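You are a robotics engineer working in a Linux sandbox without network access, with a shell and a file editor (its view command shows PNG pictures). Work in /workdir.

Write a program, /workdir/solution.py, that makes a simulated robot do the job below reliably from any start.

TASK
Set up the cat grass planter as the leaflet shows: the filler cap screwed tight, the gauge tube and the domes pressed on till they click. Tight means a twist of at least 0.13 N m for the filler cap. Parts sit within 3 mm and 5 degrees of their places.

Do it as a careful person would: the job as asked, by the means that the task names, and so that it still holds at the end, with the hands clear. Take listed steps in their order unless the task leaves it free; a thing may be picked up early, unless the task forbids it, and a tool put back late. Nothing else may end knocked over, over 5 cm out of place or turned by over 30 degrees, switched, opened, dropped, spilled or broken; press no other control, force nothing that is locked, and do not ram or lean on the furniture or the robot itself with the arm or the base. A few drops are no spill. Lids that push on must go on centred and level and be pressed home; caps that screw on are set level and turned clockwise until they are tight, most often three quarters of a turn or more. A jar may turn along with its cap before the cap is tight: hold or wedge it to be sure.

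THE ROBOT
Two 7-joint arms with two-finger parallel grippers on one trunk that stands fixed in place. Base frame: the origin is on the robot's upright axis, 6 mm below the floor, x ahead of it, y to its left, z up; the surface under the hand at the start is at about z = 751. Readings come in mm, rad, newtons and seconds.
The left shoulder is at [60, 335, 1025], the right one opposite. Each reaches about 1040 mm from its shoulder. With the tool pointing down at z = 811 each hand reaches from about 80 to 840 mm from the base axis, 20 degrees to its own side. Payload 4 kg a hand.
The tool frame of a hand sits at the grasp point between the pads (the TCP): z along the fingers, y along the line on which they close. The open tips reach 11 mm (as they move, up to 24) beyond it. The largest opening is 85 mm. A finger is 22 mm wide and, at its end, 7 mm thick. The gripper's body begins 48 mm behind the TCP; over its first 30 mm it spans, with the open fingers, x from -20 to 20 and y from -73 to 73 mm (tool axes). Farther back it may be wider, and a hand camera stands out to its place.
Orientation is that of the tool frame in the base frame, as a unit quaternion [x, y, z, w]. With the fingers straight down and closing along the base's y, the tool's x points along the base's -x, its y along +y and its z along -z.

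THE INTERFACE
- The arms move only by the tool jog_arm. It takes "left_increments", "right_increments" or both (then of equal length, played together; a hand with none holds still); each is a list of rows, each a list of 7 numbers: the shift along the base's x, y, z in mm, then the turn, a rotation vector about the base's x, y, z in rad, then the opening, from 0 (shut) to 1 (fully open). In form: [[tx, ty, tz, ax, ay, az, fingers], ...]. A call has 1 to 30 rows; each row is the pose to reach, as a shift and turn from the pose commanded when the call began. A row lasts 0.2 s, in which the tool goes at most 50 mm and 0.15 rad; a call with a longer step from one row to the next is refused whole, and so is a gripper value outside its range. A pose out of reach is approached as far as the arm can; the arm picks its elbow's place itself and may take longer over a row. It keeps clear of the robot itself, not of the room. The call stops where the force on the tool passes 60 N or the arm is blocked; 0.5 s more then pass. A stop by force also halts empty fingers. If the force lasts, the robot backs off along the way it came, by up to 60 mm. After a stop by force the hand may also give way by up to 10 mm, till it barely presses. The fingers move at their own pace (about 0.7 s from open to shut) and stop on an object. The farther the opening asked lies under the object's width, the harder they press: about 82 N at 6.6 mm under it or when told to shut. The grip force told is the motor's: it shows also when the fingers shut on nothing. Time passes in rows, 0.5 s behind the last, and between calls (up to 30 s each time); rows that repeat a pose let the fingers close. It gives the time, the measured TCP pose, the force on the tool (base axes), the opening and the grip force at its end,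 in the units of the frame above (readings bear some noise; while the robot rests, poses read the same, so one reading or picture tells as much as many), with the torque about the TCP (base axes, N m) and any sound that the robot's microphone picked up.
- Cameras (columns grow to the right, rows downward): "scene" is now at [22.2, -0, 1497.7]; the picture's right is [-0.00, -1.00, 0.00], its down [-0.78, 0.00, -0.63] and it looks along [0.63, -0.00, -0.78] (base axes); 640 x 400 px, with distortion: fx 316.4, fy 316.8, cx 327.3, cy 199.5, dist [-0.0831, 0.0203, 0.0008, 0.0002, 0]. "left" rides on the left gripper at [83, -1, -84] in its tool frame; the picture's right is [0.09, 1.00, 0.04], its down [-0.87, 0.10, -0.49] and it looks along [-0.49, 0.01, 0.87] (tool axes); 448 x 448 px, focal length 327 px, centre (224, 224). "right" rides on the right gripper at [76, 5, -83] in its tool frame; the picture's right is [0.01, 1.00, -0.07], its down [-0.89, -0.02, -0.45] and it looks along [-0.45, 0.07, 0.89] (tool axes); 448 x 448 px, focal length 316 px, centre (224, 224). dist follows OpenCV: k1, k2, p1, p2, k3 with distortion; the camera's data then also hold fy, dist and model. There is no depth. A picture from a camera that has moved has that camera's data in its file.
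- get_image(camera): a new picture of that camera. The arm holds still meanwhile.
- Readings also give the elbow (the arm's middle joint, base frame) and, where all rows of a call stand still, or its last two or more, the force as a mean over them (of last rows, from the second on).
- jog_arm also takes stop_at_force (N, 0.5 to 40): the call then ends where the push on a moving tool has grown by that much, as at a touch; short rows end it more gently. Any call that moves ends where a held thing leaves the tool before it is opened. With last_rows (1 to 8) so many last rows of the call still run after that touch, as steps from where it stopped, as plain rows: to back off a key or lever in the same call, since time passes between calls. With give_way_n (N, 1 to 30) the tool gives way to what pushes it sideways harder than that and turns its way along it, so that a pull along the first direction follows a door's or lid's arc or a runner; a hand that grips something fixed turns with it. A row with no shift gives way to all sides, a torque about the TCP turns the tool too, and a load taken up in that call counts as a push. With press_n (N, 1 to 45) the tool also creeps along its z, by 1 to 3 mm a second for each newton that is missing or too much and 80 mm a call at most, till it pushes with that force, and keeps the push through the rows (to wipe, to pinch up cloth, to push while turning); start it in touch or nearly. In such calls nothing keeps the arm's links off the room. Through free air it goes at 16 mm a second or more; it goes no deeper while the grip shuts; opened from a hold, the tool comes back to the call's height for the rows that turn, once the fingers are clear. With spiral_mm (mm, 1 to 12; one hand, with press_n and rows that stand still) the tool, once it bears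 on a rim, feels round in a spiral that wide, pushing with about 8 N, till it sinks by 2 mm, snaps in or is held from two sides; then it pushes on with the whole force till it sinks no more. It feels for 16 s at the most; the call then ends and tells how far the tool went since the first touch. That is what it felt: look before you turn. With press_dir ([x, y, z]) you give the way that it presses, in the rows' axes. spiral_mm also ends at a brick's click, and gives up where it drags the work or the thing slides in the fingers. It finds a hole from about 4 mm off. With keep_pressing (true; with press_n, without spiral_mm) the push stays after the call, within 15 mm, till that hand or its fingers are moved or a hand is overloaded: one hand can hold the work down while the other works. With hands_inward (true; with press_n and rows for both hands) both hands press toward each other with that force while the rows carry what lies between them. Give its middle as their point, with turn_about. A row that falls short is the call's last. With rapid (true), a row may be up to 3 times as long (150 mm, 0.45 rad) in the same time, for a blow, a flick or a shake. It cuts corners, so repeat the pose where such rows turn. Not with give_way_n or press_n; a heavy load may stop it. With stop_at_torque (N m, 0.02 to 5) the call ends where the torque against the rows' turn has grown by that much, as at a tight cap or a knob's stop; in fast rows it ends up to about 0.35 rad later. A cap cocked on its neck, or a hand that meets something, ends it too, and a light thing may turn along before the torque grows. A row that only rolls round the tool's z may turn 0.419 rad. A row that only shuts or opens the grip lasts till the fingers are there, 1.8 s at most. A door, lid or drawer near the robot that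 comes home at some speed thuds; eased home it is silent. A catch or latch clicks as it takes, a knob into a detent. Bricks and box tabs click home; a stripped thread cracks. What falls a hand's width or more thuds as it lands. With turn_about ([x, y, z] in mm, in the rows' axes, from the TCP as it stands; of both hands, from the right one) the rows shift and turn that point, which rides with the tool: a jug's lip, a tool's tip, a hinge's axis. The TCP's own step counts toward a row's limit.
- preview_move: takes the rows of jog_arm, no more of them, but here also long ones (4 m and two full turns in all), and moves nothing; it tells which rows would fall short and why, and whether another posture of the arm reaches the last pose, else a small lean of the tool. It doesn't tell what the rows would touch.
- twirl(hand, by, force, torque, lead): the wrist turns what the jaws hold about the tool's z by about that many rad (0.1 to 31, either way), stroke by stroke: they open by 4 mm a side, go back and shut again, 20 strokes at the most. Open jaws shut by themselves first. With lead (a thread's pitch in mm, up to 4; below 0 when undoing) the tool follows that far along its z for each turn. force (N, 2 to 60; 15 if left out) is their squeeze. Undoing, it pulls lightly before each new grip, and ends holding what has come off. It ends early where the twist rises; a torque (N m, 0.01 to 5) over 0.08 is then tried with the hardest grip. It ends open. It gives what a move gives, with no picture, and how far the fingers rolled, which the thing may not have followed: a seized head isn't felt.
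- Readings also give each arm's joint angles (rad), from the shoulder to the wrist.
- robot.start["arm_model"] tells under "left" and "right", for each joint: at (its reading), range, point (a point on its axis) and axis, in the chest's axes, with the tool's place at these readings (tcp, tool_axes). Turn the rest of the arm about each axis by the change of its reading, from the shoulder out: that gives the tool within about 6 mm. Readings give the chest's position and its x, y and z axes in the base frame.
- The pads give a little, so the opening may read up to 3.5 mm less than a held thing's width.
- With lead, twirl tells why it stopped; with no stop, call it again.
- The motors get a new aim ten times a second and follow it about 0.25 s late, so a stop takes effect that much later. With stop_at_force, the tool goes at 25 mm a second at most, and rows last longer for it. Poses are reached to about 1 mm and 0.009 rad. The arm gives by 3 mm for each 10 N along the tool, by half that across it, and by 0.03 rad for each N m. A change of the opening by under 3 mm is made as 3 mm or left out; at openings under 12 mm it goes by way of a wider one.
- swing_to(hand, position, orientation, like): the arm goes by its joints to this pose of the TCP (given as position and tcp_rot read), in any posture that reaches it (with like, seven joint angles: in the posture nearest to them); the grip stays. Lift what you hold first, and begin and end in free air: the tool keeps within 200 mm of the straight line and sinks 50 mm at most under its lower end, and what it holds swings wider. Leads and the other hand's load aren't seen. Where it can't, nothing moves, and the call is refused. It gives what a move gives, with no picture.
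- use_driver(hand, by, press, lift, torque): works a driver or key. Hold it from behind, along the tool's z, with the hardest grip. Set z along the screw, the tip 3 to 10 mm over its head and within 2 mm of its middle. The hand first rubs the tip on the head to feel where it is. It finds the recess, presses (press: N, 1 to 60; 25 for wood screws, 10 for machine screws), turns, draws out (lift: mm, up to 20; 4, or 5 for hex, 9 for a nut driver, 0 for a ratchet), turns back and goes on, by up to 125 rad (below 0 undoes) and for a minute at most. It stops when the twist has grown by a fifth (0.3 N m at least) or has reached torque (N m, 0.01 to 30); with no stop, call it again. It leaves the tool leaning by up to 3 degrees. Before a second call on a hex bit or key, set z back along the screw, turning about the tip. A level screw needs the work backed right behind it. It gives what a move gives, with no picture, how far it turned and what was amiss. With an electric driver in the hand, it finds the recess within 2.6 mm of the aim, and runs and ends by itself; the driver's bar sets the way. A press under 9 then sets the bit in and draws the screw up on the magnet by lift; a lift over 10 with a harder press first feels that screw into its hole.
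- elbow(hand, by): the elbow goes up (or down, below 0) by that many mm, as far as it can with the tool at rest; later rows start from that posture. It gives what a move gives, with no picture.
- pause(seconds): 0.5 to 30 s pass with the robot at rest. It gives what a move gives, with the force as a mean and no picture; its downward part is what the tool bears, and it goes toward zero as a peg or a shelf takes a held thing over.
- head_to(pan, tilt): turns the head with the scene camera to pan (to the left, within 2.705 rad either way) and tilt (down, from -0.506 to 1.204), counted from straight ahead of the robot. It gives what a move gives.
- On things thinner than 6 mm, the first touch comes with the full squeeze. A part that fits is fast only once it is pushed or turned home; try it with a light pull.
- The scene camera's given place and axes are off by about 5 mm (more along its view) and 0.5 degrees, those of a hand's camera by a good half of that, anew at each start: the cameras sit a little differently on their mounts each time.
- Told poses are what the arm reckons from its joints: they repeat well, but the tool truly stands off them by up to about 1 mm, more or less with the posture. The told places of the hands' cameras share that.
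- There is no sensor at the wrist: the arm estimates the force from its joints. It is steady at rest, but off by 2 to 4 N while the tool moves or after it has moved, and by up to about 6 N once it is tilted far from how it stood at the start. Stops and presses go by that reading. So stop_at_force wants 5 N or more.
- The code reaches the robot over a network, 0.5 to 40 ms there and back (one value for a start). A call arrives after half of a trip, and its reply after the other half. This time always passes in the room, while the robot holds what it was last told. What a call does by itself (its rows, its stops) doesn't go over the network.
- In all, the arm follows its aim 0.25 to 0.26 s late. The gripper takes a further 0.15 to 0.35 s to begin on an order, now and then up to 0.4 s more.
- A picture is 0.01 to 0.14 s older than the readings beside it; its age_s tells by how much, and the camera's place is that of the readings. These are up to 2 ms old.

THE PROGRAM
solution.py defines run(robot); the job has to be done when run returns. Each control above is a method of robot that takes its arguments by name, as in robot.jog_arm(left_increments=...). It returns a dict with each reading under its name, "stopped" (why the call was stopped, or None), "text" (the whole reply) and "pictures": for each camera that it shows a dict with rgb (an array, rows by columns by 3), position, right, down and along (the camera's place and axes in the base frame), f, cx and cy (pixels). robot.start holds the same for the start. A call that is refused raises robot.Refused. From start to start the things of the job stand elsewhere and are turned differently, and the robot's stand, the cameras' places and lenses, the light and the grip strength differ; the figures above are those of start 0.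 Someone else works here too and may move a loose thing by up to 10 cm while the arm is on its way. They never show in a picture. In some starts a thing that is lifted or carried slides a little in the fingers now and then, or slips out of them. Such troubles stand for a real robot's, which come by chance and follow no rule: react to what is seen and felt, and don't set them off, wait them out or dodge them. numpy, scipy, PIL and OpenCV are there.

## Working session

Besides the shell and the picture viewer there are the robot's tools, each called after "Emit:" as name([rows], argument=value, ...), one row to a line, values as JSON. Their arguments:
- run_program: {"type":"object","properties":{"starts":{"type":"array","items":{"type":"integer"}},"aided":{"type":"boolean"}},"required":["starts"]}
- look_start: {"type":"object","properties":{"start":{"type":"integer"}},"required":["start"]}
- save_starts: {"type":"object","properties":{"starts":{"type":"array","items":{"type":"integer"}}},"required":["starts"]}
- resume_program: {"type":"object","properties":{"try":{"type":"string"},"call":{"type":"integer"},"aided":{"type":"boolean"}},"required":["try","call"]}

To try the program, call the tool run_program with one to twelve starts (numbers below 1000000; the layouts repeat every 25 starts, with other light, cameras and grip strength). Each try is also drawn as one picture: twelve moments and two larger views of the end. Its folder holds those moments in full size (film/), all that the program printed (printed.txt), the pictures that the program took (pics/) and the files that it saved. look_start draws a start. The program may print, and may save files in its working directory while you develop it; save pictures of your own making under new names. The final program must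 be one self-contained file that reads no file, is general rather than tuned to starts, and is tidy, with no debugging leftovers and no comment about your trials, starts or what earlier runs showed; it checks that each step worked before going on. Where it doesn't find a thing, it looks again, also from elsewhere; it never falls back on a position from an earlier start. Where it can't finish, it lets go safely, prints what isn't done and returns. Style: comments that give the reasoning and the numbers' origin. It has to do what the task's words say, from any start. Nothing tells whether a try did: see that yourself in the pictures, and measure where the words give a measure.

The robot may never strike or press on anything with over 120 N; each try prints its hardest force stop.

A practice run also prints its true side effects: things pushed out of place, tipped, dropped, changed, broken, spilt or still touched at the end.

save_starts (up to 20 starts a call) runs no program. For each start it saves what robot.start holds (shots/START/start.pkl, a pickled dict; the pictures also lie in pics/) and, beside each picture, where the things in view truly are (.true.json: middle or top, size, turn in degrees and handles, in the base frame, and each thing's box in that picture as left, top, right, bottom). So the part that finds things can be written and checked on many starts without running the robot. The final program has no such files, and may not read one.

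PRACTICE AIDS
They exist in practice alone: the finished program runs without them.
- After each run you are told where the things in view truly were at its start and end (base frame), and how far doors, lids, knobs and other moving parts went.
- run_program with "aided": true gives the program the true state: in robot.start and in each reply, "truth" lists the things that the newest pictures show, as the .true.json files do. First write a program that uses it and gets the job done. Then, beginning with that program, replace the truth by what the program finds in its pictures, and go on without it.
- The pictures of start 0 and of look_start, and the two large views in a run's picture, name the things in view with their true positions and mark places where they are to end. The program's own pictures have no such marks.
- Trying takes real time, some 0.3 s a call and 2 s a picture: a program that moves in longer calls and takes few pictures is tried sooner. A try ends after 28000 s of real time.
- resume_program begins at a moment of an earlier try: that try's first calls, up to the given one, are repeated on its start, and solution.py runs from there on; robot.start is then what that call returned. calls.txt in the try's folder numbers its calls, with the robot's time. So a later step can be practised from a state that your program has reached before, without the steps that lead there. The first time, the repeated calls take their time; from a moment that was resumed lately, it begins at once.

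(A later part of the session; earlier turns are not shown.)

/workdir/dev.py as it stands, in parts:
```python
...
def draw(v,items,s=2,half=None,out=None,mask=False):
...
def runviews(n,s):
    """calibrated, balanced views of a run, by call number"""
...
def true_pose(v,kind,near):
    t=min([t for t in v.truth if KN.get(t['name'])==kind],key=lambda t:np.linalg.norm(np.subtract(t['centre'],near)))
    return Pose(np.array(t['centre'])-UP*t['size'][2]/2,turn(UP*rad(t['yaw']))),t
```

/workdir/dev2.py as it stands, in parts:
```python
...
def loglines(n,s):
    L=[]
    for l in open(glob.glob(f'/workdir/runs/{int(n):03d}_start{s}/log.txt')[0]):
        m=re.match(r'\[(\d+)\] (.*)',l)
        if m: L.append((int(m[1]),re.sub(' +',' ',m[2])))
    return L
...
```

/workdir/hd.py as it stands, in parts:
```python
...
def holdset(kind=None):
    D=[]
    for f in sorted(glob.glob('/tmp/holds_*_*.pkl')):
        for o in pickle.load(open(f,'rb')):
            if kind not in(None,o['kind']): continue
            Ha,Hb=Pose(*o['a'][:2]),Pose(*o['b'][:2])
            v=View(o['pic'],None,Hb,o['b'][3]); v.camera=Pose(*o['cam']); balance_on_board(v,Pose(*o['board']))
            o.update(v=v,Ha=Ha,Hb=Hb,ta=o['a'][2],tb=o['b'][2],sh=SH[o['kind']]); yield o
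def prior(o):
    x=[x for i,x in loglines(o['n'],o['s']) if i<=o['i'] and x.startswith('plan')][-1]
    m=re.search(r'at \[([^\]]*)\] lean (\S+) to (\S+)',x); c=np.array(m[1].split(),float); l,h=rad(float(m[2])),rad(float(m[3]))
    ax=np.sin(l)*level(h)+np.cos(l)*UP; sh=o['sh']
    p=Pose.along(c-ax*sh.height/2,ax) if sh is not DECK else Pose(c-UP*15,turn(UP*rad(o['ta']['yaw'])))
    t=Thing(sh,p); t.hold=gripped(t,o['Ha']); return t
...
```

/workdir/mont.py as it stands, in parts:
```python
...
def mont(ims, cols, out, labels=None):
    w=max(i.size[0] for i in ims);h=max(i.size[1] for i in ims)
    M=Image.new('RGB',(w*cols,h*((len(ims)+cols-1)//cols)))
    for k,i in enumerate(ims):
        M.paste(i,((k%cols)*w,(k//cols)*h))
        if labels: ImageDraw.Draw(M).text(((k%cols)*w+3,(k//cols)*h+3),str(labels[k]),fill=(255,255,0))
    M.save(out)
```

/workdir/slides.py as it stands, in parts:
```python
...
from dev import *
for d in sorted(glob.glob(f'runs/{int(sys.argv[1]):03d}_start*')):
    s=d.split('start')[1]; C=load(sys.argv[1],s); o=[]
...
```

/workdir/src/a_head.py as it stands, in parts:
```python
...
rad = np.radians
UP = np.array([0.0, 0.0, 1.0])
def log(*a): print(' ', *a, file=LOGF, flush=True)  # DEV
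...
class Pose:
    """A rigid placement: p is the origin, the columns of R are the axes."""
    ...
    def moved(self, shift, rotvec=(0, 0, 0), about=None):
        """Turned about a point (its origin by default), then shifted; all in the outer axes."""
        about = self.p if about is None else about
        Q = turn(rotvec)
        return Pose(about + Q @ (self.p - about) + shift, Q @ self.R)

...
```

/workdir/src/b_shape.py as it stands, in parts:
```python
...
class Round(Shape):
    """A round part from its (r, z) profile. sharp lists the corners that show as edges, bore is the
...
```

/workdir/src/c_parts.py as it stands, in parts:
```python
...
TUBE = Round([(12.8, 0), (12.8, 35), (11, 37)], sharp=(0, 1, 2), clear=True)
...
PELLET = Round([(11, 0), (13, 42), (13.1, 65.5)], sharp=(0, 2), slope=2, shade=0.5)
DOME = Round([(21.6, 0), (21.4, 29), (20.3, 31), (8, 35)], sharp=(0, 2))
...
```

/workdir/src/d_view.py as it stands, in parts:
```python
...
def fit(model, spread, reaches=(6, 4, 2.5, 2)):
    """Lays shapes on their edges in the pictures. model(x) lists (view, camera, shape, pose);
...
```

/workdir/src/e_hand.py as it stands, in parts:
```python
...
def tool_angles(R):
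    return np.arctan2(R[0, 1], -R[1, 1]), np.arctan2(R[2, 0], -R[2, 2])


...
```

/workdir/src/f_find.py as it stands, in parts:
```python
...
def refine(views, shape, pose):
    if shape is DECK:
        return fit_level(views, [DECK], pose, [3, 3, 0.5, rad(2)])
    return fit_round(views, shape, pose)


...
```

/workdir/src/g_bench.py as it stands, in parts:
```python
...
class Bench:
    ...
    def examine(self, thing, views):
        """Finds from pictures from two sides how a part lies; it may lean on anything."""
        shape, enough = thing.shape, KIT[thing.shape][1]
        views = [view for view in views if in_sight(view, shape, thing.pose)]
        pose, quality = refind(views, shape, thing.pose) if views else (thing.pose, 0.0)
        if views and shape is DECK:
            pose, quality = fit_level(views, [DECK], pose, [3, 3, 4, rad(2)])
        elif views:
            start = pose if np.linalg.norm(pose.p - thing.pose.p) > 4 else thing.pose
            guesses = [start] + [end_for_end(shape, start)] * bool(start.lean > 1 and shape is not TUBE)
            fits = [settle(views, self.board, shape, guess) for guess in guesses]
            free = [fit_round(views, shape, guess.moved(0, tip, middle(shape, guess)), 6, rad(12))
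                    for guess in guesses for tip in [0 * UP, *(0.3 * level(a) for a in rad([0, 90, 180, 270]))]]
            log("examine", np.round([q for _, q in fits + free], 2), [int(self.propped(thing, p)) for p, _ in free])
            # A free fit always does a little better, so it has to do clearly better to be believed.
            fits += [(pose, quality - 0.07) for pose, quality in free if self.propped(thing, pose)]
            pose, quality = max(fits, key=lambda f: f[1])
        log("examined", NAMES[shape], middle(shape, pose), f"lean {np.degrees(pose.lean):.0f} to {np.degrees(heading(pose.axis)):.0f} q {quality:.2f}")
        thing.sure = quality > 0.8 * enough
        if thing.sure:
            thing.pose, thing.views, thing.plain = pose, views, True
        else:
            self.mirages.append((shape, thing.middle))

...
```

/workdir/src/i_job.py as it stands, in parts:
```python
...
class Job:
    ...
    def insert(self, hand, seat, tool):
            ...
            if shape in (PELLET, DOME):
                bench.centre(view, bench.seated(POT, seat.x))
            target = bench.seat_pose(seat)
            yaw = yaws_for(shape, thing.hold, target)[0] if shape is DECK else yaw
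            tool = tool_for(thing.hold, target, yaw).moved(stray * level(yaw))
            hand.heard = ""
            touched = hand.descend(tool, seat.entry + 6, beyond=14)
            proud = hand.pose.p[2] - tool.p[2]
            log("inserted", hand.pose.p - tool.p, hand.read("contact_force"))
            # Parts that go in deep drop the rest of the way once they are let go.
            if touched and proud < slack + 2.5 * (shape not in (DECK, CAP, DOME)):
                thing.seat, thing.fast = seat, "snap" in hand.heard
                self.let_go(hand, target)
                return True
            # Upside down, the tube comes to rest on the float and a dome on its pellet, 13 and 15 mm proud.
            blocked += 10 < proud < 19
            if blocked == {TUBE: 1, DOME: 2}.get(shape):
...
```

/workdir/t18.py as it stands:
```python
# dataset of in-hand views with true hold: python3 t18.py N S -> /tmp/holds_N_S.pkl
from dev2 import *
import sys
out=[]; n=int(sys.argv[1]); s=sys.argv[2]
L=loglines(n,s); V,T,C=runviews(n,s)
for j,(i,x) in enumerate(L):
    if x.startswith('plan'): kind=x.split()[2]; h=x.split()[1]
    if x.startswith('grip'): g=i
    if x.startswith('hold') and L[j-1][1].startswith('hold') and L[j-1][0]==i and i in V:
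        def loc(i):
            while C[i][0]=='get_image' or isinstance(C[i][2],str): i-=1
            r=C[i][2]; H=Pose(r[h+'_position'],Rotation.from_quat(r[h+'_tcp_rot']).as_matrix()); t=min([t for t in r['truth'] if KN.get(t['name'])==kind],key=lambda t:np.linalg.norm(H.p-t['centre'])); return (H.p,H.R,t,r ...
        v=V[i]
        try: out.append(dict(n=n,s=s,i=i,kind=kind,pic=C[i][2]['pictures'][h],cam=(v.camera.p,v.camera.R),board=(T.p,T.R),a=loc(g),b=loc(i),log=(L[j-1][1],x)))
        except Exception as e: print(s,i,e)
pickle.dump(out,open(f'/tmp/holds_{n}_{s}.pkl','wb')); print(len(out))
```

Emit:
run_program(starts=[229,226,227,228,231,232,233,234,235,237], aided=true)

```text
start 229: the program ran to its end; ended at 692 s after 328 calls; force stops 0; side effects: none; picture: runs/024_start229/film.png
truly, at the start (base frame, mm): level float middle [610.0, 7.0, 803.0], turned -35.0 degrees; bamboo deck middle [545.0, 130.0, 778.0], turned 90.0 degrees; seed pot middle [661.0, 469.0, 792.0], turned -140.0 degrees; seeded peat pellet middle [734.0, -108.0, 796.0], turned 39.0 degrees; seed pot middle [754.0, 472.0, 792.0], turned -70.0 degrees; seeded peat pellet middle [723.0, -173.0, 796.0], turned 88.0 degrees; seed pot middle [710.0, 539.0, 792.0], turned 161.0 degrees; seeded peat pellet middle [625.0, -256.0, 796.0], turned 119.0 degrees; filler cap middle [584.0, 373.0, 772.0], turned -139.0 degrees; gauge tube middle [627.0, -171.0, 776.0], turned -159.0 degrees; sprouting dome middle [582.0, 425.0, 780.0], turned 110.0 degrees; sprouting dome middle [577.0, 531.0, 780.0], turned -68.0 degrees; sprouting dome middle [559.0, -226.0, 780.0], turned -59.0 degrees; grass trough middle [700.0, 144.0, 794.0], turned -92.0 degrees
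truly, at the end (base frame, mm): level float middle [696.0, 30.0, 811.0], turned -37.0 degrees; bamboo deck middle [703.0, 144.0, 833.0], turned -93.0 degrees; seed pot middle [705.0, 207.0, 826.0], turned 160.0 degrees; seeded peat pellet middle [704.0, 207.0, 834.0], turned 83.0 degrees; seed pot middle [703.0, 144.0, 826.0], turned -160.0 degrees; seeded peat pellet middle [703.0, 143.0, 834.0], turned 163.0 degrees; seed pot middle [700.0, 81.0, 826.0], turned 87.0 degrees; seeded peat pellet middle [699.0, 81.0, 834.0], turned -136.0 degrees; filler cap middle [708.0, 261.0, 846.0], turned -78.0 degrees; gauge tube middle [697.0, 31.0, 855.0], turned -86.0 degrees; sprouting dome middle [700.0, 81.0, 867.0], turned -25.0 degrees; sprouting dome middle [703.0, 144.0, 867.0], turned -98.0 degrees; sprouting dome middle [705.0, 207.0, 867.0], turned -43.0 degrees
The planter is set up.

start 226: the program ran to its end; ended at 690 s after 326 calls; force stops 0; side effects: none; picture: runs/024_start226/film.png
truly, at the start (base frame, mm): level float middle [508.0, -164.0, 800.0], turned -125.0 degrees; bamboo deck middle [586.0, 47.0, 775.0], turned -112.0 degrees; seed pot middle [678.0, 216.0, 789.0], turned 85.0 degrees; seeded peat pellet middle [693.0, -251.0, 793.0], turned -14.0 degrees; seed pot middle [754.0, 367.0, 789.0], turned -92.0 degrees; seeded peat pellet middle [679.0, -366.0, 793.0], turned -6.0 degrees; seed pot middle [683.0, 297.0, 789.0], turned 108.0 degrees; seeded peat pellet middle [557.0, -267.0, 793.0], turned 39.0 degrees; filler cap middle [592.0, 300.0, 769.0], turned -118.0 degrees; gauge tube middle [554.0, -366.0, 773.0], turned 72.0 degrees; sprouting dome middle [777.0, 278.0, 777.0], turned -4.0 degrees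; sprouting dome middle [626.0, 412.0, 777.0], turned 51.0 degrees; sprouting dome middle [480.0, -361.0, 777.0], turned 165.0 degrees; grass trough middle [701.0, 3.0, 791.0], turned -101.0 degrees; planter work board middle [701.0, 3.0, 762.0], turned -101.0 degrees
truly, at the end (base frame, mm): level float middle [676.0, -108.0, 808.0], turned -82.0 degrees; bamboo deck middle [701.0, 4.0, 830.0], turned -102.0 degrees; seed pot middle [714.0, 65.0, 823.0], turned -4.0 degrees; seeded peat pellet middle [713.0, 65.0, 831.0], turned -14.0 degrees; seed pot middle [700.0, 5.0, 823.0], turned 178.0 degrees; seeded peat pellet middle [700.0, 4.0, 831.0], turned 71.0 degrees; seed pot middle [688.0, -57.0, 823.0], turned 3.0 degrees; seeded peat pellet middle [688.0, -57.0, 831.0], turned 8.0 degrees; filler cap middle [725.0, 118.0, 843.0], turned 166.0 degrees; gauge tube middle [677.0, -108.0, 852.0], turned -117.0 degrees; sprouting dome middle [714.0, 65.0, 864.0], turned 11.0 degrees; sprouting dome middle [688.0, -57.0, 864.0], turned -84.0 degrees; sprouting dome middle [700.0, 5.0, 864.0], turned -75.0 degrees
The planter is set up.

start 227: the program ran to its end; ended at 691 s after 326 calls; force stops 0; side effects: none; picture: runs/024_start227/film.png
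truly, at the start (base frame, mm): level float middle [718.0, -228.0, 789.0], turned -103.0 degrees; bamboo deck middle [567.0, 15.0, 764.0], turned 95.0 degrees; seed pot middle [614.0, 228.0, 778.0], turned -112.0 degrees; seeded peat pellet middle [584.0, -175.0, 782.0], turned -72.0 degrees; seed pot middle [707.0, 209.0, 778.0], turned 64.0 degrees; seeded peat pellet middle [603.0, -428.0, 774.0], turned -42.0 degrees; seed pot middle [648.0, 395.0, 778.0], turned -93.0 degrees; seeded peat pellet middle [748.0, -379.0, 782.0], turned -43.0 degrees; filler cap middle [557.0, 211.0, 758.0], turned -163.0 degrees; gauge tube middle [609.0, -364.0, 762.0], turned -171.0 degrees; sprouting dome middle [559.0, 312.0, 766.0], turned 143.0 degrees; sprouting dome middle [540.0, 404.0, 766.0], turned 39.0 degrees; sprouting dome middle [550.0, -339.0, 766.0], turned -180.0 degrees; grass trough middle [697.0, 2.0, 780.0], turned -89.0 degrees; planter work board middle [697.0, 2.0, 751.0], turned -89.0 degrees
truly, at the end (base frame, mm): level float middle [700.0, -112.0, 797.0], turned -103.0 degrees; bamboo deck middle [698.0, 2.0, 819.0], turned -89.0 degrees; seed pot middle [697.0, 64.0, 812.0], turned 173.0 degrees; seeded peat pellet middle [697.0, 65.0, 820.0], turned -56.0 degrees; seed pot middle [699.0, 3.0, 812.0], turned 79.0 degrees; seeded peat pellet middle [699.0, -60.0, 820.0], turned 63.0 degrees; seed pot middle [700.0, -59.0, 812.0], turned 161.0 degrees; seeded peat pellet middle [699.0, 4.0, 820.0], turned 18.0 degrees; filler cap middle [696.0, 119.0, 832.0], turned -162.0 degrees; gauge tube middle [701.0, -112.0, 841.0], turned 117.0 degrees; sprouting dome middle [699.0, 3.0, 853.0], turned 8.0 degrees; sprouting dome middle [700.0, -59.0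, 853.0], turned -112.0 degrees; sprouting dome middle [697.0, 64.0, 853.0], turned 135.0 degrees; tea towel middle [421.0, 772.0, 878.0], its own corners [[251.0, 882.0, 876.0], [253.0, 878.0, 878.0], [260.0, 879.0, 879.0], [264.0, 879.0, 881.0]], 27% lying open; ironing board middle [321.0, 768.0, 434.0], turned 1.0 degrees
The planter is set up.

start 228: the program ran to its end; ended at 784 s after 362 calls; force stops 0; side effects: none; picture: runs/024_start228/film.png
truly, at the start (base frame, mm): level float middle [596.0, -46.0, 800.0], turned -9.0 degrees; bamboo deck middle [611.0, 158.0, 775.0], turned 93.0 degrees; seed pot middle [772.0, 391.0, 789.0], turned 13.0 degrees; seeded peat pellet middle [562.0, 502.0, 793.0], turned 145.0 degrees; seed pot middle [609.0, -284.0, 789.0], turned -91.0 degrees; seeded peat pellet middle [730.0, -258.0, 793.0], turned -68.0 degrees; seed pot middle [634.0, 407.0, 789.0], turned -107.0 degrees; seeded peat pellet middle [659.0, -268.0, 793.0], turned -17.0 degrees; filler cap middle [678.0, 470.0, 769.0], turned -178.0 degrees; gauge tube middle [654.0, -204.0, 773.0], turned 22.0 degrees; sprouting dome middle [684.0, 520.0, 777.0], turned -111.0 degrees; sprouting dome middle [745.0, 470.0, 777.0], turned 153.0 degrees; sprouting dome middle [819.0, -152.0, 777.0], turned 51.0 degrees
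truly, at the end (base frame, mm): level float middle [760.0, 19.0, 808.0], turned -40.0 degrees; bamboo deck middle [754.0, 132.0, 830.0], turned -87.0 degrees; seed pot middle [750.0, 194.0, 823.0], turned -17.0 degrees; seeded peat pellet middle [750.0, 193.0, 831.0], turned 59.0 degrees; seed pot middle [754.0, 132.0, 823.0], turned -137.0 degrees; seeded peat pellet middle [755.0, 131.0, 831.0], turned 37.0 degrees; seed pot middle [758.0, 70.0, 823.0], turned -106.0 degrees; seeded peat pellet middle [758.0, 71.0, 831.0], turned 12.0 degrees; filler cap middle [747.0, 249.0, 843.0], turned 122.0 degrees; gauge tube middle [761.0, 18.0, 852.0], turned 166.0 degrees; sprouting dome middle [750.0, 194.0, 864.0], turned -140.0 degrees; sprouting dome middle [754.0, 132.0, 864.0], turned 63.0 degrees; sprouting dome middle [758.0, 70.0, 864.0], turned 54.0 degrees
The planter is set up.

start 231: the program ran to its end; ended at 794 s after 381 calls; force stops 0; side effects: none; picture: runs/024_start231/film.png
truly, at the start (base frame, mm): level float middle [670.0, -379.0, 801.0], turned 36.0 degrees; bamboo deck middle [586.0, -132.0, 776.0], turned 93.0 degrees; seed pot middle [593.0, 132.0, 790.0], turned -25.0 degrees; seeded peat pellet middle [519.0, -329.0, 794.0], turned 67.0 degrees; seed pot middle [740.0, 170.0, 790.0], turned -169.0 degrees; seeded peat pellet middle [510.0, -496.0, 794.0], turned -93.0 degrees; seed pot middle [795.0, 236.0, 790.0], turned -138.0 degrees; seeded peat pellet middle [560.0, -397.0, 794.0], turned 122.0 degrees; filler cap middle [623.0, 261.0, 770.0], turned -52.0 degrees; gauge tube middle [481.0, -593.0, 766.0], turned 58.0 degrees; sprouting dome middle [612.0, 187.0, 778.0], turned -92.0 degrees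; sprouting dome middle [757.0, 59.0, 778.0], turned 125.0 degrees; sprouting dome middle [689.0, -454.0, 778.0], turned 160.0 degrees; grass trough middle [710.0, -134.0, 792.0], turned -99.0 degrees; planter work board middle [710.0, -134.0, 763.0], turned -99.0 degrees
truly, at the end (base frame, mm): level float middle [693.0, -247.0, 809.0], turned 51.0 degrees; bamboo deck middle [711.0, -134.0, 831.0], turned -99.0 degrees; seed pot middle [721.0, -73.0, 824.0], turned -40.0 degrees; seeded peat pellet middle [701.0, -197.0, 832.0], turned 22.0 degrees; seed pot middle [712.0, -134.0, 824.0], turned 100.0 degrees; seeded peat pellet middle [721.0, -73.0, 832.0], turned -124.0 degrees; seed pot middle [701.0, -196.0, 824.0], turned 102.0 degrees; seeded peat pellet middle [711.0, -134.0, 832.0], turned 91.0 degrees; filler cap middle [729.0, -19.0, 844.0], turned -142.0 degrees; gauge tube middle [693.0, -247.0, 853.0], turned 90.0 degrees; sprouting dome middle [721.0, -73.0, 865.0], turned -107.0 degrees; sprouting dome middle [701.0, -196.0, 865.0], turned 108.0 degrees; sprouting dome middle [712.0, -134.0, 865.0], turned -140.0 degrees; tea towel middle [576.0, 673.0, 890.0], its own corners [[428.0, 811.0, 888.0], [429.0, 806.0, 890.0], [436.0, 806.0, 891.0], [441.0, 805.0, 893.0]], 27% lying open; ironing board middle [477.0, 686.0, 446.0], turned -9.0 degrees
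The planter is set up.

start 232: the program ran to its end; ended at 676 s after 332 calls; force stops 0; side effects: none; picture: runs/024_start232/film.png
truly, at the start (base frame, mm): level float middle [586.0, -29.0, 785.0], turned 39.0 degrees; bamboo deck middle [618.0, 178.0, 760.0], turned -86.0 degrees; seed pot middle [621.0, 453.0, 774.0], turned -36.0 degrees; seeded peat pellet middle [642.0, -83.0, 778.0], turned 29.0 degrees; seed pot middle [743.0, 551.0, 774.0], turned -58.0 degrees; seeded peat pellet middle [787.0, -135.0, 778.0], turned 56.0 degrees; seed pot middle [564.0, 527.0, 774.0], turned -8.0 degrees; seeded peat pellet middle [648.0, -226.0, 778.0], turned 75.0 degrees; filler cap middle [649.0, 363.0, 754.0], turned -160.0 degrees; gauge tube middle [600.0, -230.0, 758.0], turned 77.0 degrees; sprouting dome middle [732.0, 405.0, 762.0], turned -71.0 degrees; sprouting dome middle [565.0, 442.0, 762.0], turned 89.0 degrees; sprouting dome middle [729.0, -223.0, 762.0], turned -142.0 degrees; grass trough middle [735.0, 162.0, 776.0], turned -89.0 degrees; planter work board middle [735.0, 162.0, 747.0], turned -89.0 degrees
truly, at the end (base frame, mm): level float middle [738.0, 49.0, 793.0], turned 84.0 degrees; bamboo deck middle [736.0, 163.0, 815.0], turned -89.0 degrees; seed pot middle [735.0, 226.0, 808.0], turned -124.0 degrees; seeded peat pellet middle [735.0, 225.0, 816.0], turned 45.0 degrees; seed pot middle [736.0, 164.0, 808.0], turned -102.0 degrees; seeded peat pellet middle [738.0, 100.0, 816.0], turned 54.0 degrees; seed pot middle [738.0, 101.0, 808.0], turned -125.0 degrees; seeded peat pellet middle [736.0, 164.0, 816.0], turned 166.0 degrees; filler cap middle [733.0, 280.0, 828.0], turned -112.0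 degrees; gauge tube middle [739.0, 49.0, 837.0], turned 94.0 degrees; sprouting dome middle [735.0, 226.0, 849.0], turned -87.0 degrees; sprouting dome middle [736.0, 164.0, 849.0], turned 103.0 degrees; sprouting dome middle [738.0, 101.0, 849.0], turned -52.0 degrees
The planter is set up.

start 233: the program ran to its end; ended at 712 s after 335 calls; force stops 0; side effects: none; picture: runs/024_start233/film.png
truly, at the start (base frame, mm): level float middle [542.0, -26.0, 785.0], turned 109.0 degrees; bamboo deck middle [536.0, 174.0, 760.0], turned 103.0 degrees; seed pot middle [620.0, 400.0, 775.0], turned 71.0 degrees; seeded peat pellet middle [662.0, -36.0, 779.0], turned -123.0 degrees; seed pot middle [520.0, 554.0, 775.0], turned -71.0 degrees; seeded peat pellet middle [613.0, -204.0, 779.0], turned -120.0 degrees; seed pot middle [593.0, 463.0, 775.0], turned 61.0 degrees; seeded peat pellet middle [659.0, -191.0, 779.0], turned -127.0 degrees; filler cap middle [471.0, 383.0, 754.0], turned -142.0 degrees; gauge tube middle [732.0, -70.0, 758.0], turned -113.0 degrees; sprouting dome middle [535.0, 408.0, 763.0], turned 34.0 degrees; sprouting dome middle [441.0, 548.0, 763.0], turned 25.0 degrees; sprouting dome middle [689.0, -111.0, 763.0], turned -54.0 degrees; grass trough middle [657.0, 205.0, 776.0], turned -80.0 degrees; planter work board middle [657.0, 205.0, 747.0], turned -80.0 degrees
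truly, at the end (base frame, mm): level float middle [679.0, 94.0, 793.0], turned 125.0 degrees; bamboo deck middle [659.0, 206.0, 815.0], turned -80.0 degrees; seed pot middle [649.0, 268.0, 809.0], turned 56.0 degrees; seeded peat pellet middle [648.0, 268.0, 817.0], turned -63.0 degrees; seed pot middle [658.0, 207.0, 809.0], turned -145.0 degrees; seeded peat pellet middle [669.0, 146.0, 817.0], turned -121.0 degrees; seed pot middle [669.0, 146.0, 809.0], turned -45.0 degrees; seeded peat pellet middle [657.0, 207.0, 817.0], turned -171.0 degrees; filler cap middle [639.0, 322.0, 829.0], turned 154.0 degrees; gauge tube middle [679.0, 94.0, 838.0], turned -151.0 degrees; sprouting dome middle [649.0, 268.0, 850.0], turned 19.0 degrees; sprouting dome middle [669.0, 146.0, 850.0], turned 39.0 degrees; sprouting dome middle [658.0, 207.0, 850.0], turned -45.0 degrees
The planter is set up.

start 234: the program ran to its end; ended at 750 s after 358 calls; force stops 0; side effects: none; picture: runs/024_start234/film.png
truly, at the start (base frame, mm): level float middle [763.0, -117.0, 791.0], turned -128.0 degrees; bamboo deck middle [587.0, 99.0, 766.0], turned 101.0 degrees; seed pot middle [686.0, 399.0, 781.0], turned 142.0 degrees; seeded peat pellet middle [635.0, -69.0, 785.0], turned -42.0 degrees; seed pot middle [608.0, 529.0, 781.0], turned 158.0 degrees; seeded peat pellet middle [647.0, -233.0, 785.0], turned -53.0 degrees; seed pot middle [671.0, 343.0, 781.0], turned -103.0 degrees; seeded peat pellet middle [742.0, -219.0, 785.0], turned -77.0 degrees; filler cap middle [517.0, 492.0, 760.0], turned -31.0 degrees; gauge tube middle [574.0, -185.0, 764.0], turned -78.0 degrees; sprouting dome middle [604.0, 368.0, 769.0], turned -114.0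 degrees; sprouting dome middle [689.0, 485.0, 769.0], turned 126.0 degrees; sprouting dome middle [570.0, -270.0, 769.0], turned 139.0 degrees; grass trough middle [697.0, 127.0, 782.0], turned -85.0 degrees; planter work board middle [697.0, 127.0, 753.0], turned -85.0 degrees
truly, at the end (base frame, mm): level float middle [707.0, 13.0, 799.0], turned -114.0 degrees; bamboo deck middle [699.0, 128.0, 821.0], turned -85.0 degrees; seed pot middle [695.0, 190.0, 815.0], turned 52.0 degrees; seeded peat pellet middle [695.0, 189.0, 823.0], turned -11.0 degrees; seed pot middle [699.0, 128.0, 815.0], turned 66.0 degrees; seeded peat pellet middle [705.0, 66.0, 823.0], turned 51.0 degrees; seed pot middle [704.0, 66.0, 815.0], turned -147.0 degrees; seeded peat pellet middle [698.0, 128.0, 823.0], turned -121.0 degrees; filler cap middle [690.0, 244.0, 835.0], turned -60.0 degrees; gauge tube middle [708.0, 14.0, 844.0], turned -90.0 degrees; sprouting dome middle [699.0, 128.0, 856.0], turned -99.0 degrees; sprouting dome middle [695.0, 190.0, 856.0], turned 96.0 degrees; sprouting dome middle [704.0, 66.0, 856.0], turned -100.0 degrees
The planter is set up.

start 235: the program ran to its end; ended at 703 s after 338 calls; force stops 0; side effects: none; picture: runs/024_start235/film.png
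truly, at the start (base frame, mm): level float middle [694.0, -149.0, 784.0], turned 123.0 degrees; bamboo deck middle [579.0, 112.0, 759.0], turned 88.0 degrees; seed pot middle [630.0, 325.0, 773.0], turned 58.0 degrees; seeded peat pellet middle [619.0, -139.0, 777.0], turned 156.0 degrees; seed pot middle [731.0, 359.0, 773.0], turned -100.0 degrees; seeded peat pellet middle [562.0, -336.0, 769.0], turned 169.0 degrees; seed pot middle [572.0, 363.0, 773.0], turned 45.0 degrees; seeded peat pellet middle [679.0, -224.0, 777.0], turned -75.0 degrees; filler cap middle [544.0, 309.0, 753.0], turned 100.0 degrees; gauge tube middle [657.0, -303.0, 757.0], turned 61.0 degrees; sprouting dome middle [704.0, 435.0, 761.0], turned -29.0 degrees; sprouting dome middle [538.0, 451.0, 761.0], turned 24.0 degrees; sprouting dome middle [549.0, -268.0, 761.0], turned -133.0 degrees; grass trough middle [698.0, 94.0, 775.0], turned -89.0 degrees; planter work board middle [698.0, 94.0, 746.0], turned -89.0 degrees
truly, at the end (base frame, mm): level float middle [701.0, -21.0, 792.0], turned 138.0 degrees; bamboo deck middle [700.0, 94.0, 814.0], turned -89.0 degrees; seed pot middle [701.0, 156.0, 807.0], turned 58.0 degrees; seeded peat pellet middle [700.0, 157.0, 815.0], turned 156.0 degrees; seed pot middle [701.0, 93.0, 807.0], turned -146.0 degrees; seeded peat pellet middle [702.0, 33.0, 815.0], turned -62.0 degrees; seed pot middle [702.0, 32.0, 807.0], turned -75.0 degrees; seeded peat pellet middle [701.0, 93.0, 815.0], turned -75.0 degrees; filler cap middle [699.0, 211.0, 827.0], turned -5.0 degrees; gauge tube middle [702.0, -20.0, 836.0], turned -175.0 degrees; sprouting dome middle [701.0, 156.0, 848.0], turned -55.0 degrees; sprouting dome middle [702.0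, 32.0, 848.0], turned 54.0 degrees; sprouting dome middle [701.0, 93.0, 848.0], turned -148.0 degrees
The planter is set up.

start 237: the program ran to its end; ended at 580 s after 288 calls; force stops 0; side effects: none; picture: runs/024_start237/film.png
truly, at the start (base frame, mm): level float middle [587.0, -55.0, 791.0], turned -144.0 degrees; bamboo deck middle [559.0, 234.0, 766.0], turned -67.0 degrees; seed pot middle [514.0, 599.0, 780.0], turned -122.0 degrees; seeded peat pellet middle [708.0, 66.0, 784.0], turned 31.0 degrees; seed pot middle [627.0, 673.0, 780.0], turned -44.0 degrees; seeded peat pellet middle [767.0, -59.0, 784.0], turned 103.0 degrees; seed pot middle [544.0, 478.0, 780.0], turned -67.0 degrees; seeded peat pellet middle [739.0, -90.0, 784.0], turned 132.0 degrees; filler cap middle [563.0, 576.0, 760.0], turned 25.0 degrees; gauge tube middle [618.0, -31.0, 769.0], turned -42.0 degrees; sprouting dome middle [657.0, 551.0, 768.0], turned -143.0 degrees; sprouting dome middle [432.0, 649.0, 768.0], turned 147.0 degrees; sprouting dome middle [625.0, -89.0, 768.0], turned -124.0 degrees; grass trough middle [672.0, 290.0, 782.0], turned -76.0 degrees; planter work board middle [672.0, 290.0, 753.0], turned -76.0 degrees
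truly, at the end (base frame, mm): level float middle [700.0, 179.0, 799.0], turned -129.0 degrees; bamboo deck middle [673.0, 290.0, 821.0], turned -76.0 degrees; seed pot middle [658.0, 351.0, 814.0], turned 178.0 degrees; seeded peat pellet middle [658.0, 351.0, 822.0], turned 61.0 degrees; seed pot middle [673.0, 290.0, 814.0], turned -105.0 degrees; seeded peat pellet middle [688.0, 231.0, 822.0], turned 88.0 degrees; seed pot middle [688.0, 231.0, 814.0], turned -112.0 degrees; seeded peat pellet middle [672.0, 291.0, 822.0], turned 162.0 degrees; filler cap middle [645.0, 404.0, 834.0], turned 54.0 degrees; gauge tube middle [700.0, 180.0, 843.0], turned -12.0 degrees; sprouting dome middle [658.0, 351.0, 855.0], turned -158.0 degrees; sprouting dome middle [688.0, 231.0, 855.0], turned 71.0 degrees; sprouting dome middle [673.0, 290.0, 855.0], turned -125.0 degrees; grass trough middle [673.0, 290.0, 782.0], turned -76.0 degrees
The planter is set up.
```

```bash
cd /workdir && cp -r src bak/src_024 && cat > an.py <<'EOF'
# anomalies in logs: python3 an.py N
import sys,glob,re
for d in sorted(glob.glob(f'runs/{int(sys.argv[1]):03d}_start*')):
    if sys.argv[2:] and d.split('start')[1] not in sys.argv[2:]: continue
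    L=[re.sub(' +',' ',l.strip()) for l in open(d+'/log.txt')]; out=[]; step='survey'; np_={}
    for j,l in enumerate(L):
        w=l.split()
        if len(w)<2: continue
        k=w[1]; q=float(w[-1]) if w[-2]=='q' else None
        v=re.findall(r'\[([^\]]*)\]',l); 
        try: v=[float(x) for x in v[1].split()]
        except Exception: v=None
        if k=='==': step=' '.join(w[2:])
        if k=='plan': np_[step]=np_.get(step,0)+1
        bad=k in('TROUBLE','gone') or (k=='doubt' and max(map(abs,[float(x) for x in re.findall(r'\[([^\]]*)\]',l)[2].split()]))>4) or (k=='reply:' and 'snap' not in l) or (k=='base' and (q<.55 or max(map(abs,v))>3)) or (k=='centre' and (q<.45 or max(map(abs,v))>1.6)) or (k=='glance' and (q<.42 or max(map(abs,v))>2.5)) or (k=='inserted' and abs(v[2])>2.5) or (k=='felt' and abs(v[2])>2.2) or (k=='pressed' and w[2]!='40') or (k=='set' and abs(v[2])>5) or (k=='examined' and q<.5) or (k=='trough' and float(w[-1])<.55)
        if k=='hold' and L[j-1].split()[:2]==w[:2] and q>float(L[j-1].split()[-1])+.2: bad=True
        if bad: out.append(f'  {step}: {l}')
    print(d,{k:n for k,n in np_.items() if n>1 or k=='survey'}); print('\n'.join(out))
EOF
python3 an.py 24
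```

```text
runs/024_start226 {}
  pellet in the yellow pot: [231] centre pellet [ 0.46 -0.08 0. ] q 0.32
  pellet in the green pot: [246] base [ 0.01 -0.33 -0.12] -0.12 q 0.49
  pellet in the green pot: [246] centre pellet [ 0.03 -0.55 0. ] q 0.36
  pellet in the orange pot: [255] base [0.15 0.43 0.09] -0.06 q 0.52
  pellet in the orange pot: [261] base [0.54 0.18 0.08] 0.69 q 0.43
  pellet in the orange pot: [264] centre pellet [ 0.04 -0.02 0. ] q 0.42
  dome on the yellow pot: [279] base [-0.4 0.6 -0.37] -0.05 q 0.49
  dome on the orange pot: [313] base [-0.21 0.66 -0.02] -0.28 q 0.50
  dome on the orange pot: [313] centre pot [0.05 0.07 0. ] q 0.44
runs/024_start227 {'gauge tube': 2}
  gauge tube: [137] examined tube [576.94 -58.82 761.51] lean 90 to 179 q 0.47
  pellet in the yellow pot: [232] base [0.19 0.38 0.02] -0.13 q 0.54
  pellet in the yellow pot: [232] centre pellet [0.14 0.39 0. ] q 0.27
  pellet in the green pot: [249] base [ 0.96 -0.33 -0.34] 0.11 q 0.46
  pellet in the green pot: [249] centre pellet [ 0.32 0.53 -0. ] q 0.28
  pellet in the orange pot: [258] base [-0.04 0.65 0.01] -0.30 q 0.53
  pellet in the orange pot: [264] base [ 0.19 0.55 -0.04] 0.17 q 0.41
  dome on the yellow pot: [284] base [ 1.34 -0.35 -0.49] 0.38 q 0.41
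  dome on the yellow pot: [290] inserted [ 0.74 0.65 -2.99] [-1.1 0.3 0.8]
  dome on the green pot: [304] base [1.39 0.06 0.09] -0.24 q 0.49
runs/024_start228 {'gauge tube': 3}
  gauge tube: [158] hold [ 1.62 -2.52] 0.3 q 0.86
  gauge tube: [161] inserted [ 0.27 -0.01 14.67] [ 0.9 0. -1.1]
  pellet in the yellow pot: [263] base [ 0.8 -0.3 -0.02] -0.32 q 0.54
  pellet in the yellow pot: [263] centre pellet [-0.19 -0.01 0. ] q 0.39
  pellet in the green pot: [275] hold [ 2.15 -2.56] 0.6 q 0.83
  pellet in the green pot: [278] inserted [0.75 0.49 3.7 ] [1.2 0.3 1.4]
  pellet in the green pot: [281] base [ 0.27 -0.13 -0.21] 0.03 q 0.54
  pellet in the green pot: [281] centre pellet [0.5 0.33 0. ] q 0.35
  pellet in the orange pot: [296] centre pellet [0.04 0.02 0. ] q 0.33
  dome on the yellow pot: [307] base [ 1.03 0.41 -0.18] 0.37 q 0.47
  dome on the yellow pot: [314] base [ 0.23 -0.66 -0.41] 0.35 q 0.48
  dome on the green pot: [327] base [-0.37 1.39 -0.15] 0.18 q 0.51
  dome on the orange pot: [349] centre pot [-0.05 0.09 0. ] q 0.44
runs/024_start229 {'gauge tube': 2}
  pellet in the yellow pot: [223] hold [ 0.57 -3.3 ] 1.2 q 0.98
  pellet in the yellow pot: [226] inserted [0.72 0.16 3.01] [-0.1 -1. -0.2]
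  pellet in the yellow pot: [229] centre pellet [-0.32 0.18 0. ] q 0.40
  pellet in the green pot: [240] hold [ 1.73 -4.19] 0.9 q 0.97
  pellet in the green pot: [243] inserted [-0.36 0.24 4.1 ] [-1.3 -0.5 1.9]
  pellet in the green pot: [246] centre pellet [-0.08 0.26 0. ] q 0.39
  pellet in the orange pot: [261] base [-0.31 -0.8 0.05] -0.11 q 0.52
  pellet in the orange pot: [261] centre pellet [-0.24 0.25 0. ] q 0.36
  dome on the green pot: [292] base [-0.26 -0.31 0.01] 0.21 q 0.53
  dome on the orange pot: [314] base [-0.08 -0.61 0.03] -0.20 q 0.48
runs/024_start231 {'gauge tube': 3, 'dome on the orange pot': 2}
  gauge tube: [171] inserted [ 0.91 0.68 14.26] [-1.9 1.6 -3. ]
  pellet in the yellow pot: [271] centre pellet [-0.16 -0.06 0. ] q 0.43
  pellet in the green pot: [286] base [ 0.36 0.3 -0.07] 0.12 q 0.54
  pellet in the green pot: [286] centre pellet [ 0.08 -0.36 0. ] q 0.36
  pellet in the orange pot: [301] base [ 0.36 -0.33 0.03] -0.25 q 0.48
  pellet in the orange pot: [301] centre pellet [-0.18 0.13 0. ] q 0.32
  dome on the yellow pot: [317] base [ 0.05 -0.2 -0.34] -0.14 q 0.53
  dome on the orange pot: [349] glance dome [-0.23 -0.03 -0. ] q 0.00
runs/024_start232 {'gauge tube': 2, 'orange pot': 2}
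  gauge tube: [143] examined tube [616.77 100.46 757.53] lean 90 to -179 q 0.44
  gauge tube: [148] glance tube [ 3.11 -1.01 -0.12] q 0.70
  yellow pot: [173] hold [-1.96 5.82] -0.9 q 0.70
  orange pot: [203] glance pot [-1.1 -0.05 0.01] q -0.01
  pellet in the yellow pot: [241] centre pellet [-0.04 0. 0. ] q 0.41
  pellet in the green pot: [256] base [ 0.4 -0.58 -0.18] -0.06 q 0.51
  pellet in the green pot: [256] centre pellet [-0.08 -0.14 0. ] q 0.35
  pellet in the orange pot: [273] base [-0.07 -0.14 0.19] -0.12 q 0.46
  pellet in the orange pot: [273] centre pellet [-0.32 0.25 0. ] q 0.23
  dome on the yellow pot: [298] inserted [ 0.84 -0.81 -2.58] [-0.7 0.3 1.9]
  dome on the green pot: [309] base [-0.17 -0.2 -0.06] -0.28 q 0.54
runs/024_start233 {'gauge tube': 3}
  gauge tube: [127] hold [-2.55 3.59] -0.4 q 0.69
  gauge tube: [140] doubt dome [ 688.56 -110.44 762.44] [-12.68 13.68 0.01] q 0.55
  gauge tube: [150] inserted [-0.08 1.39 15.63] [-1.1 -0.4 1.8]
  gauge tube: [153] hold [-0.86 0.56] 1.5 q 0.72
  pellet in the yellow pot: [230] doubt dome [675.88 -96.76 762.45] [ 13.36 -13.78 -0.04] q 0.69
  pellet in the yellow pot: [243] centre pellet [-0.21 0.02 0. ] q 0.39
  pellet in the green pot: [252] hold [ 1.19 -1.27] 1.9 q 0.68
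  pellet in the green pot: [258] base [-0.09 -0.29 -0.05] 0.05 q 0.53
  pellet in the green pot: [258] centre pellet [-0.29 0.07 0. ] q 0.38
  pellet in the orange pot: [267] hold [ 1.49 -2.81] 0.6 q 0.73
  pellet in the orange pot: [270] inserted [-0.02 0.04 3.25] [ 0.7 2. -0.8]
  pellet in the orange pot: [273] base [-0.38 -0.25 0.13] 0.50 q 0.50
  pellet in the orange pot: [273] centre pellet [-0.05 -0.25 0. ] q 0.29
  dome on the yellow pot: [282] base [ 0.18 0.09 -0.49] -0.80 q 0.48
  dome on the green pot: [302] base [ 0.56 0.05 -0.36] 0.33 q 0.54
  dome on the orange pot: [322] base [0.06 0.07 0.05] -0.10 q 0.52
runs/024_start234 {'gauge tube': 4}
  gauge tube: [135] inserted [ 0.9 0.32 14.26] [-0.8 1.3 2.5]
  gauge tube: [151] glance tube [ 0.52 -0.32 0.02] q 0.01
  gauge tube: [158] examined tube [575.42 31.56 770.34] lean 0 to -120 q 0.43
  gauge tube: [165] glance tube [ 0.26 -0.53 -0. ] q 0.22
  pellet in the yellow pot: [253] base [-0.42 0.06 -0.21] 0.03 q 0.49
  pellet in the green pot: [270] centre pellet [-0.38 -0.14 0. ] q 0.37
  pellet in the orange pot: [285] centre pellet [-0.16 -0.09 0. ] q 0.38
  dome on the green pot: [321] base [-0.07 -0.45 -0.09] 0.04 q 0.53
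runs/024_start235 {'gauge tube': 2}
  deck: [55] inserted [-0.19 -0.15 3.19] [0.4 1.7 0.9]
  gauge tube: [135] inserted [ 0.49 0.76 13.2 ] [-0.9 -2.1 1. ]
  pellet in the yellow pot: [235] centre pellet [-0.13 -0.28 0. ] q 0.26
  pellet in the green pot: [246] hold [ 0.74 -2.91] 1.4 q 0.93
  pellet in the green pot: [249] inserted [1. 0.45 3.1 ] [-2.2 -1.6 0.7]
  pellet in the green pot: [252] base [ 0.06 -0.36 0.01] 0.03 q 0.54
  pellet in the green pot: [252] centre pellet [0.06 0.11 0. ] q 0.34
  pellet in the orange pot: [268] base [ 0.25 -0.03 -0.12] 0.08 q 0.40
  dome on the yellow pot: [282] base [ 1.75 -0.12 0.11] 0.04 q 0.48
  dome on the green pot: [303] base [-0.24 -0.29 -0.15] -0.05 q 0.53
runs/024_start237 {}
  pellet in the yellow pot: [188] centre pellet [-0.31 -0.05 0. ] q 0.28
  pellet in the green pot: [203] base [ 0.75 -0.72 0.28] 0.22 q 0.52
  pellet in the green pot: [203] centre pellet [ 0.18 -0.51 0. ] q 0.35
  pellet in the orange pot: [218] base [ 0.1 -0.35 -0.23] 0.13 q 0.49
  pellet in the orange pot: [218] centre pellet [-0.02 0.21 0. ] q 0.29
  dome on the green pot: [251] base [-0.86 0.63 -0.33] -0.17 q 0.44
```

View /workdir/runs/024_start231/film.png

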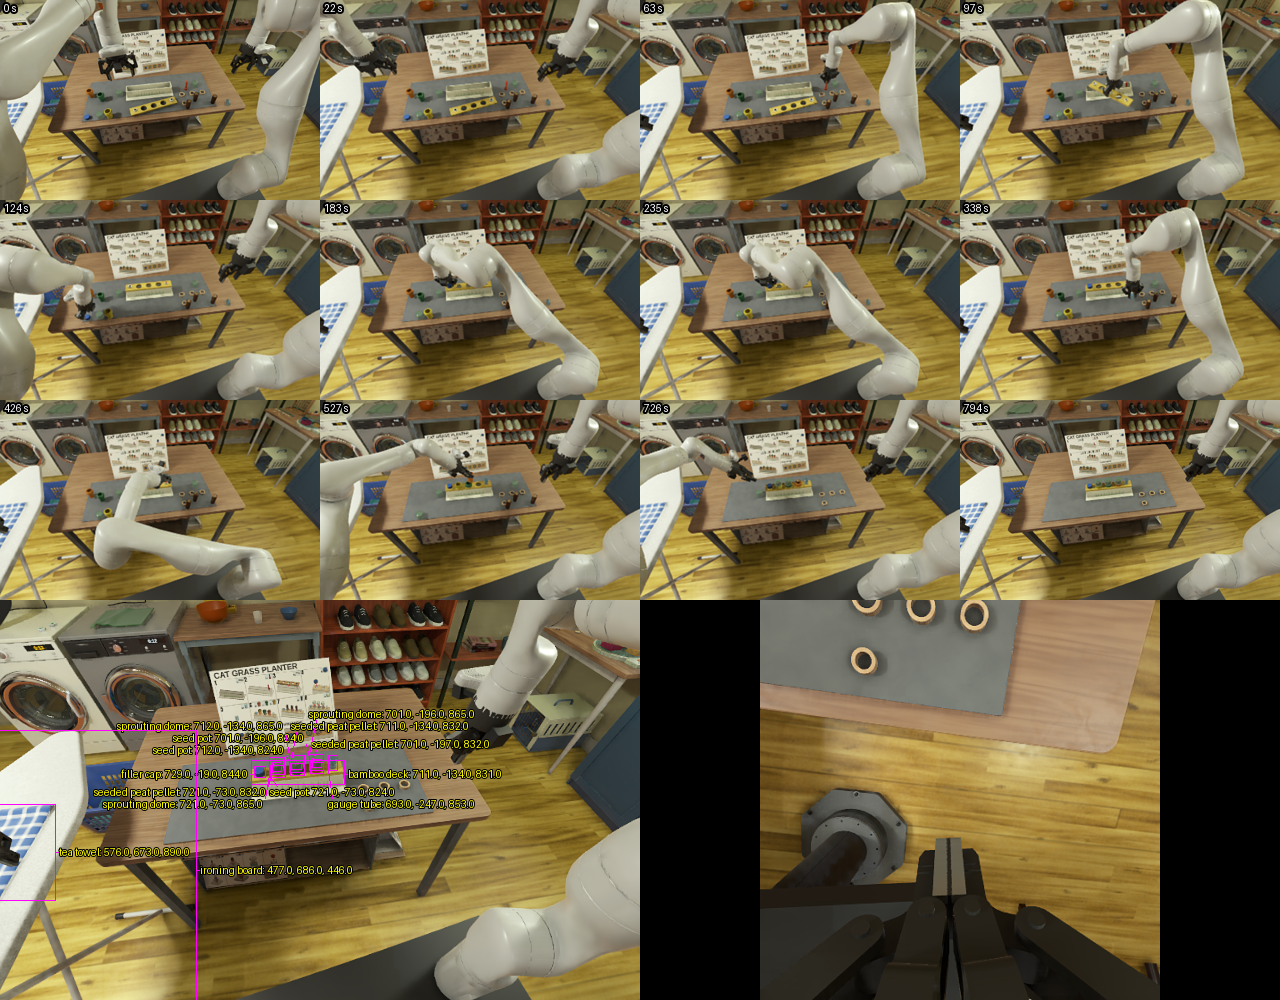

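```bash
cd /workdir && for s in 226 227 228 229 231 232 233 234 235 237; do python3 t18.py 24 $s >/dev/null; done; cat > t21.py <<'EOF'
from hd import *
D=[]
for o in holdset('pellet'):
    if o['tb']['tilt']<3 and (o['n']==24 or tool_angles(o['Hb'].R)[1]<rad(25)):
        v=o['v']; del v.raw,v.rgb,v.hsv; o['pic']=0; D.append(o)
print(len(D))
def ev(sh):
    Q=[];X=[];Q2=[]
    for o in D:
        p=Pose(np.array(o['tb']['centre'])-UP*33.5); v=o['v']
        f=lambda x:[(v,v.camera,sh,p.moved(x[:3],[x[3],x[4],0],o['tb']['centre']))]
        x,(q,)=fit(f,[.5,.5,.4,rad(.7),rad(.7)],(4,2.5,2))
        Q.append(q)
        x,(q,)=fit(f,[5,5,5,rad(5),rad(5)],(14,9,6,4,2.5)); X.append(x[:3]@o['Hb'].R); Q2.append(q)
    t=np.array([tool_angles(o['Hb'].R)[1]<rad(25) for o in D]); Q=np.array(Q);X=np.array(X);Q2=np.array(Q2)
    return [(Q[m].mean().round(3).item(),Q2[m].mean().round(3).item(),np.median(X[m],0)) for m in(t,~t)]
for pr in [PELLET.profile.tolist(),[(11,0),(14,63),(12,65)],[(11,0),(13.7,63),(12,65)],[(11,0),(14,62),(12,65)],[(11,0),(13.7,64),(12,66)],[(11,0),(13.7,62),(12.5,65)],[(11.2,0),(13.7,63),(12.5,65)],[(11,0),(13.7,58),(13.7,63),(12.5,65)]]:
    print(pr,ev(Round(pr,sharp=range(len(pr)),shade=.5,clear=True)))
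EOF
python3 t21.py
cat > t22.py <<'EOF'
from dev2 import *
ims=[];lab=[]
V,T,C=runviews(24,233); v=V[140]
p=Pose([688.56,-110.44,T.p[2]]); ims.append(draw(v,[(DOME,p)],s=3,half=70)); lab.append(str(refine([v],DOME,p)[1]))
V,T,C=runviews(24,234)
for i,x in loglines(24,234):
    if 135<i<185: print(i,x)
for i in [k for k in V if 150<k<180]:
    v=V[i]
    try: p,t=true_pose(v,'tube',[575,31,770])
    except Exception: continue
    ims.append(draw(v,[(TUBE,p)],s=3,half=70)); lab.append(f"{i} {t['centre']} {t['tilt']} {refine([v],TUBE,p)[1]:.2f}")
mont(ims[:12],4,'pics/a.png',lab)
EOF
python3 t22.py
```

```text
40
[[11.0, 0.0], [13.0, 42.0], [13.1, 65.5]] [(0.776, 0.871, array([-0.45,  0.17,  0.68])), (0.53, 0.859, array([ 1.98,  0.36, -2.18]))]
[(11, 0), (14, 63), (12, 65)] [(0.711, 0.841, array([-0.36,  0.13,  0.22])), (0.532, 0.801, array([ 0.53,  0.09, -0.53]))]
[(11, 0), (13.7, 63), (12, 65)] [(0.696, 0.848, array([ 0.46,  0.14, -0.49])), (0.48, 0.79, array([ 1.08, -0.03, -1.49]))]
[(11, 0), (14, 62), (12, 65)] [(0.66, 0.847, array([-0.22,  0.14, -0.08])), (0.509, 0.787, array([ 0.74,  0.1 , -1.03]))]
[(11, 0), (13.7, 64), (12, 66)] [(0.73, 0.85, array([ 0.26,  0.14, -0.09])), (0.518, 0.792, array([ 0.72,  0.02, -0.94]))]
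[(11, 0), (13.7, 62), (12.5, 65)] [(0.642, 0.854, array([ 0.44,  0.21, -1.  ])), (0.463, 0.786, array([ 1.59, -0.14, -2.28]))]
[(11.2, 0), (13.7, 63), (12.5, 65)] [(0.686, 0.853, array([ 0.08,  0.21, -0.19])), (0.516, 0.814, array([ 1.69, -0.14, -1.49]))]
[(11, 0), (13.7, 58), (13.7, 63), (12.5, 65)] [(0.685, 0.84, array([-0.04,  0.17,  0.09])), (0.541, 0.791, array([ 0.54, -0.22, -1.23]))]
137 hold [-0.26 -0.05] -0.2 q 0.73
137 hold [-0.54 0.22] -0.5 q 0.71
138 set down [ 0.37 -0.22 -0.17] lean 90
146 examine [0.51 0.53 0.55 0.52 0.46 0.53] [0, 0, 0, 0, 0]
146 examined tube [576.49 119.06 764.64] lean 90 to 90 q 0.51
148 doubt pellet [ 646.26 -233.31 784.69] [ 0.08 -1.41 0.16] q 0.46
148 plan left tube 1.6 True [ 90. -45.] 41.7 [15. 45.] at [576.36 119.07 764.62] lean 90 to 90
151 glance tube [ 0.52 -0.32 0.02] q 0.01
154 found tube [573. 34. 770.] lean 0 q 0.60 hue 0
158 examine [0.43 0.51 0.62 0.22 0.64 0.54] [0, 0, 0, 0, 0]
158 examined tube [575.42 31.56 770.34] lean 0 to -120 q 0.43
162 doubt tube [575.42 31.56 770.34] [-0.85 -0.97 0. ] q 0.29
162 plan right tube 0.4 True [-15. 20.] 41.7 [30. 20.] at [575.42 31.56 770.34] lean 0 to -120
165 glance tube [ 0.26 -0.53 -0. ] q 0.22
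170 found tube [574. 37. 765.] lean 90 q 0.45 hue 0
174 examine [0.53 0.52 0.55 0.53 0.6 0.55] [0, 0, 0, 0, 0]
174 examined tube [573.74 37.13 764.63] lean 90 to 82 q 0.53
176 doubt pellet [ 646.26 -233.31 784.69] [ 0.27 -0.72 0.04] q 0.42
176 plan left tube 1.6 True [ 81. -45.] 41.7 [15. 45.] at [574.18 36.95 764.64] lean 90 to 81
179 glance tube [-1.19 -1.64 -0.02] q 0.57
181 grip [-0.49 -0.3 0.45] 25.6 20.8
183 hold [0.38 0.57] 0.6 q 0.79
183 hold [0.01 1.18] 1.6 q 0.83
183 base [ 0.16 -1. -0.29] -0.20 q 0.90
```

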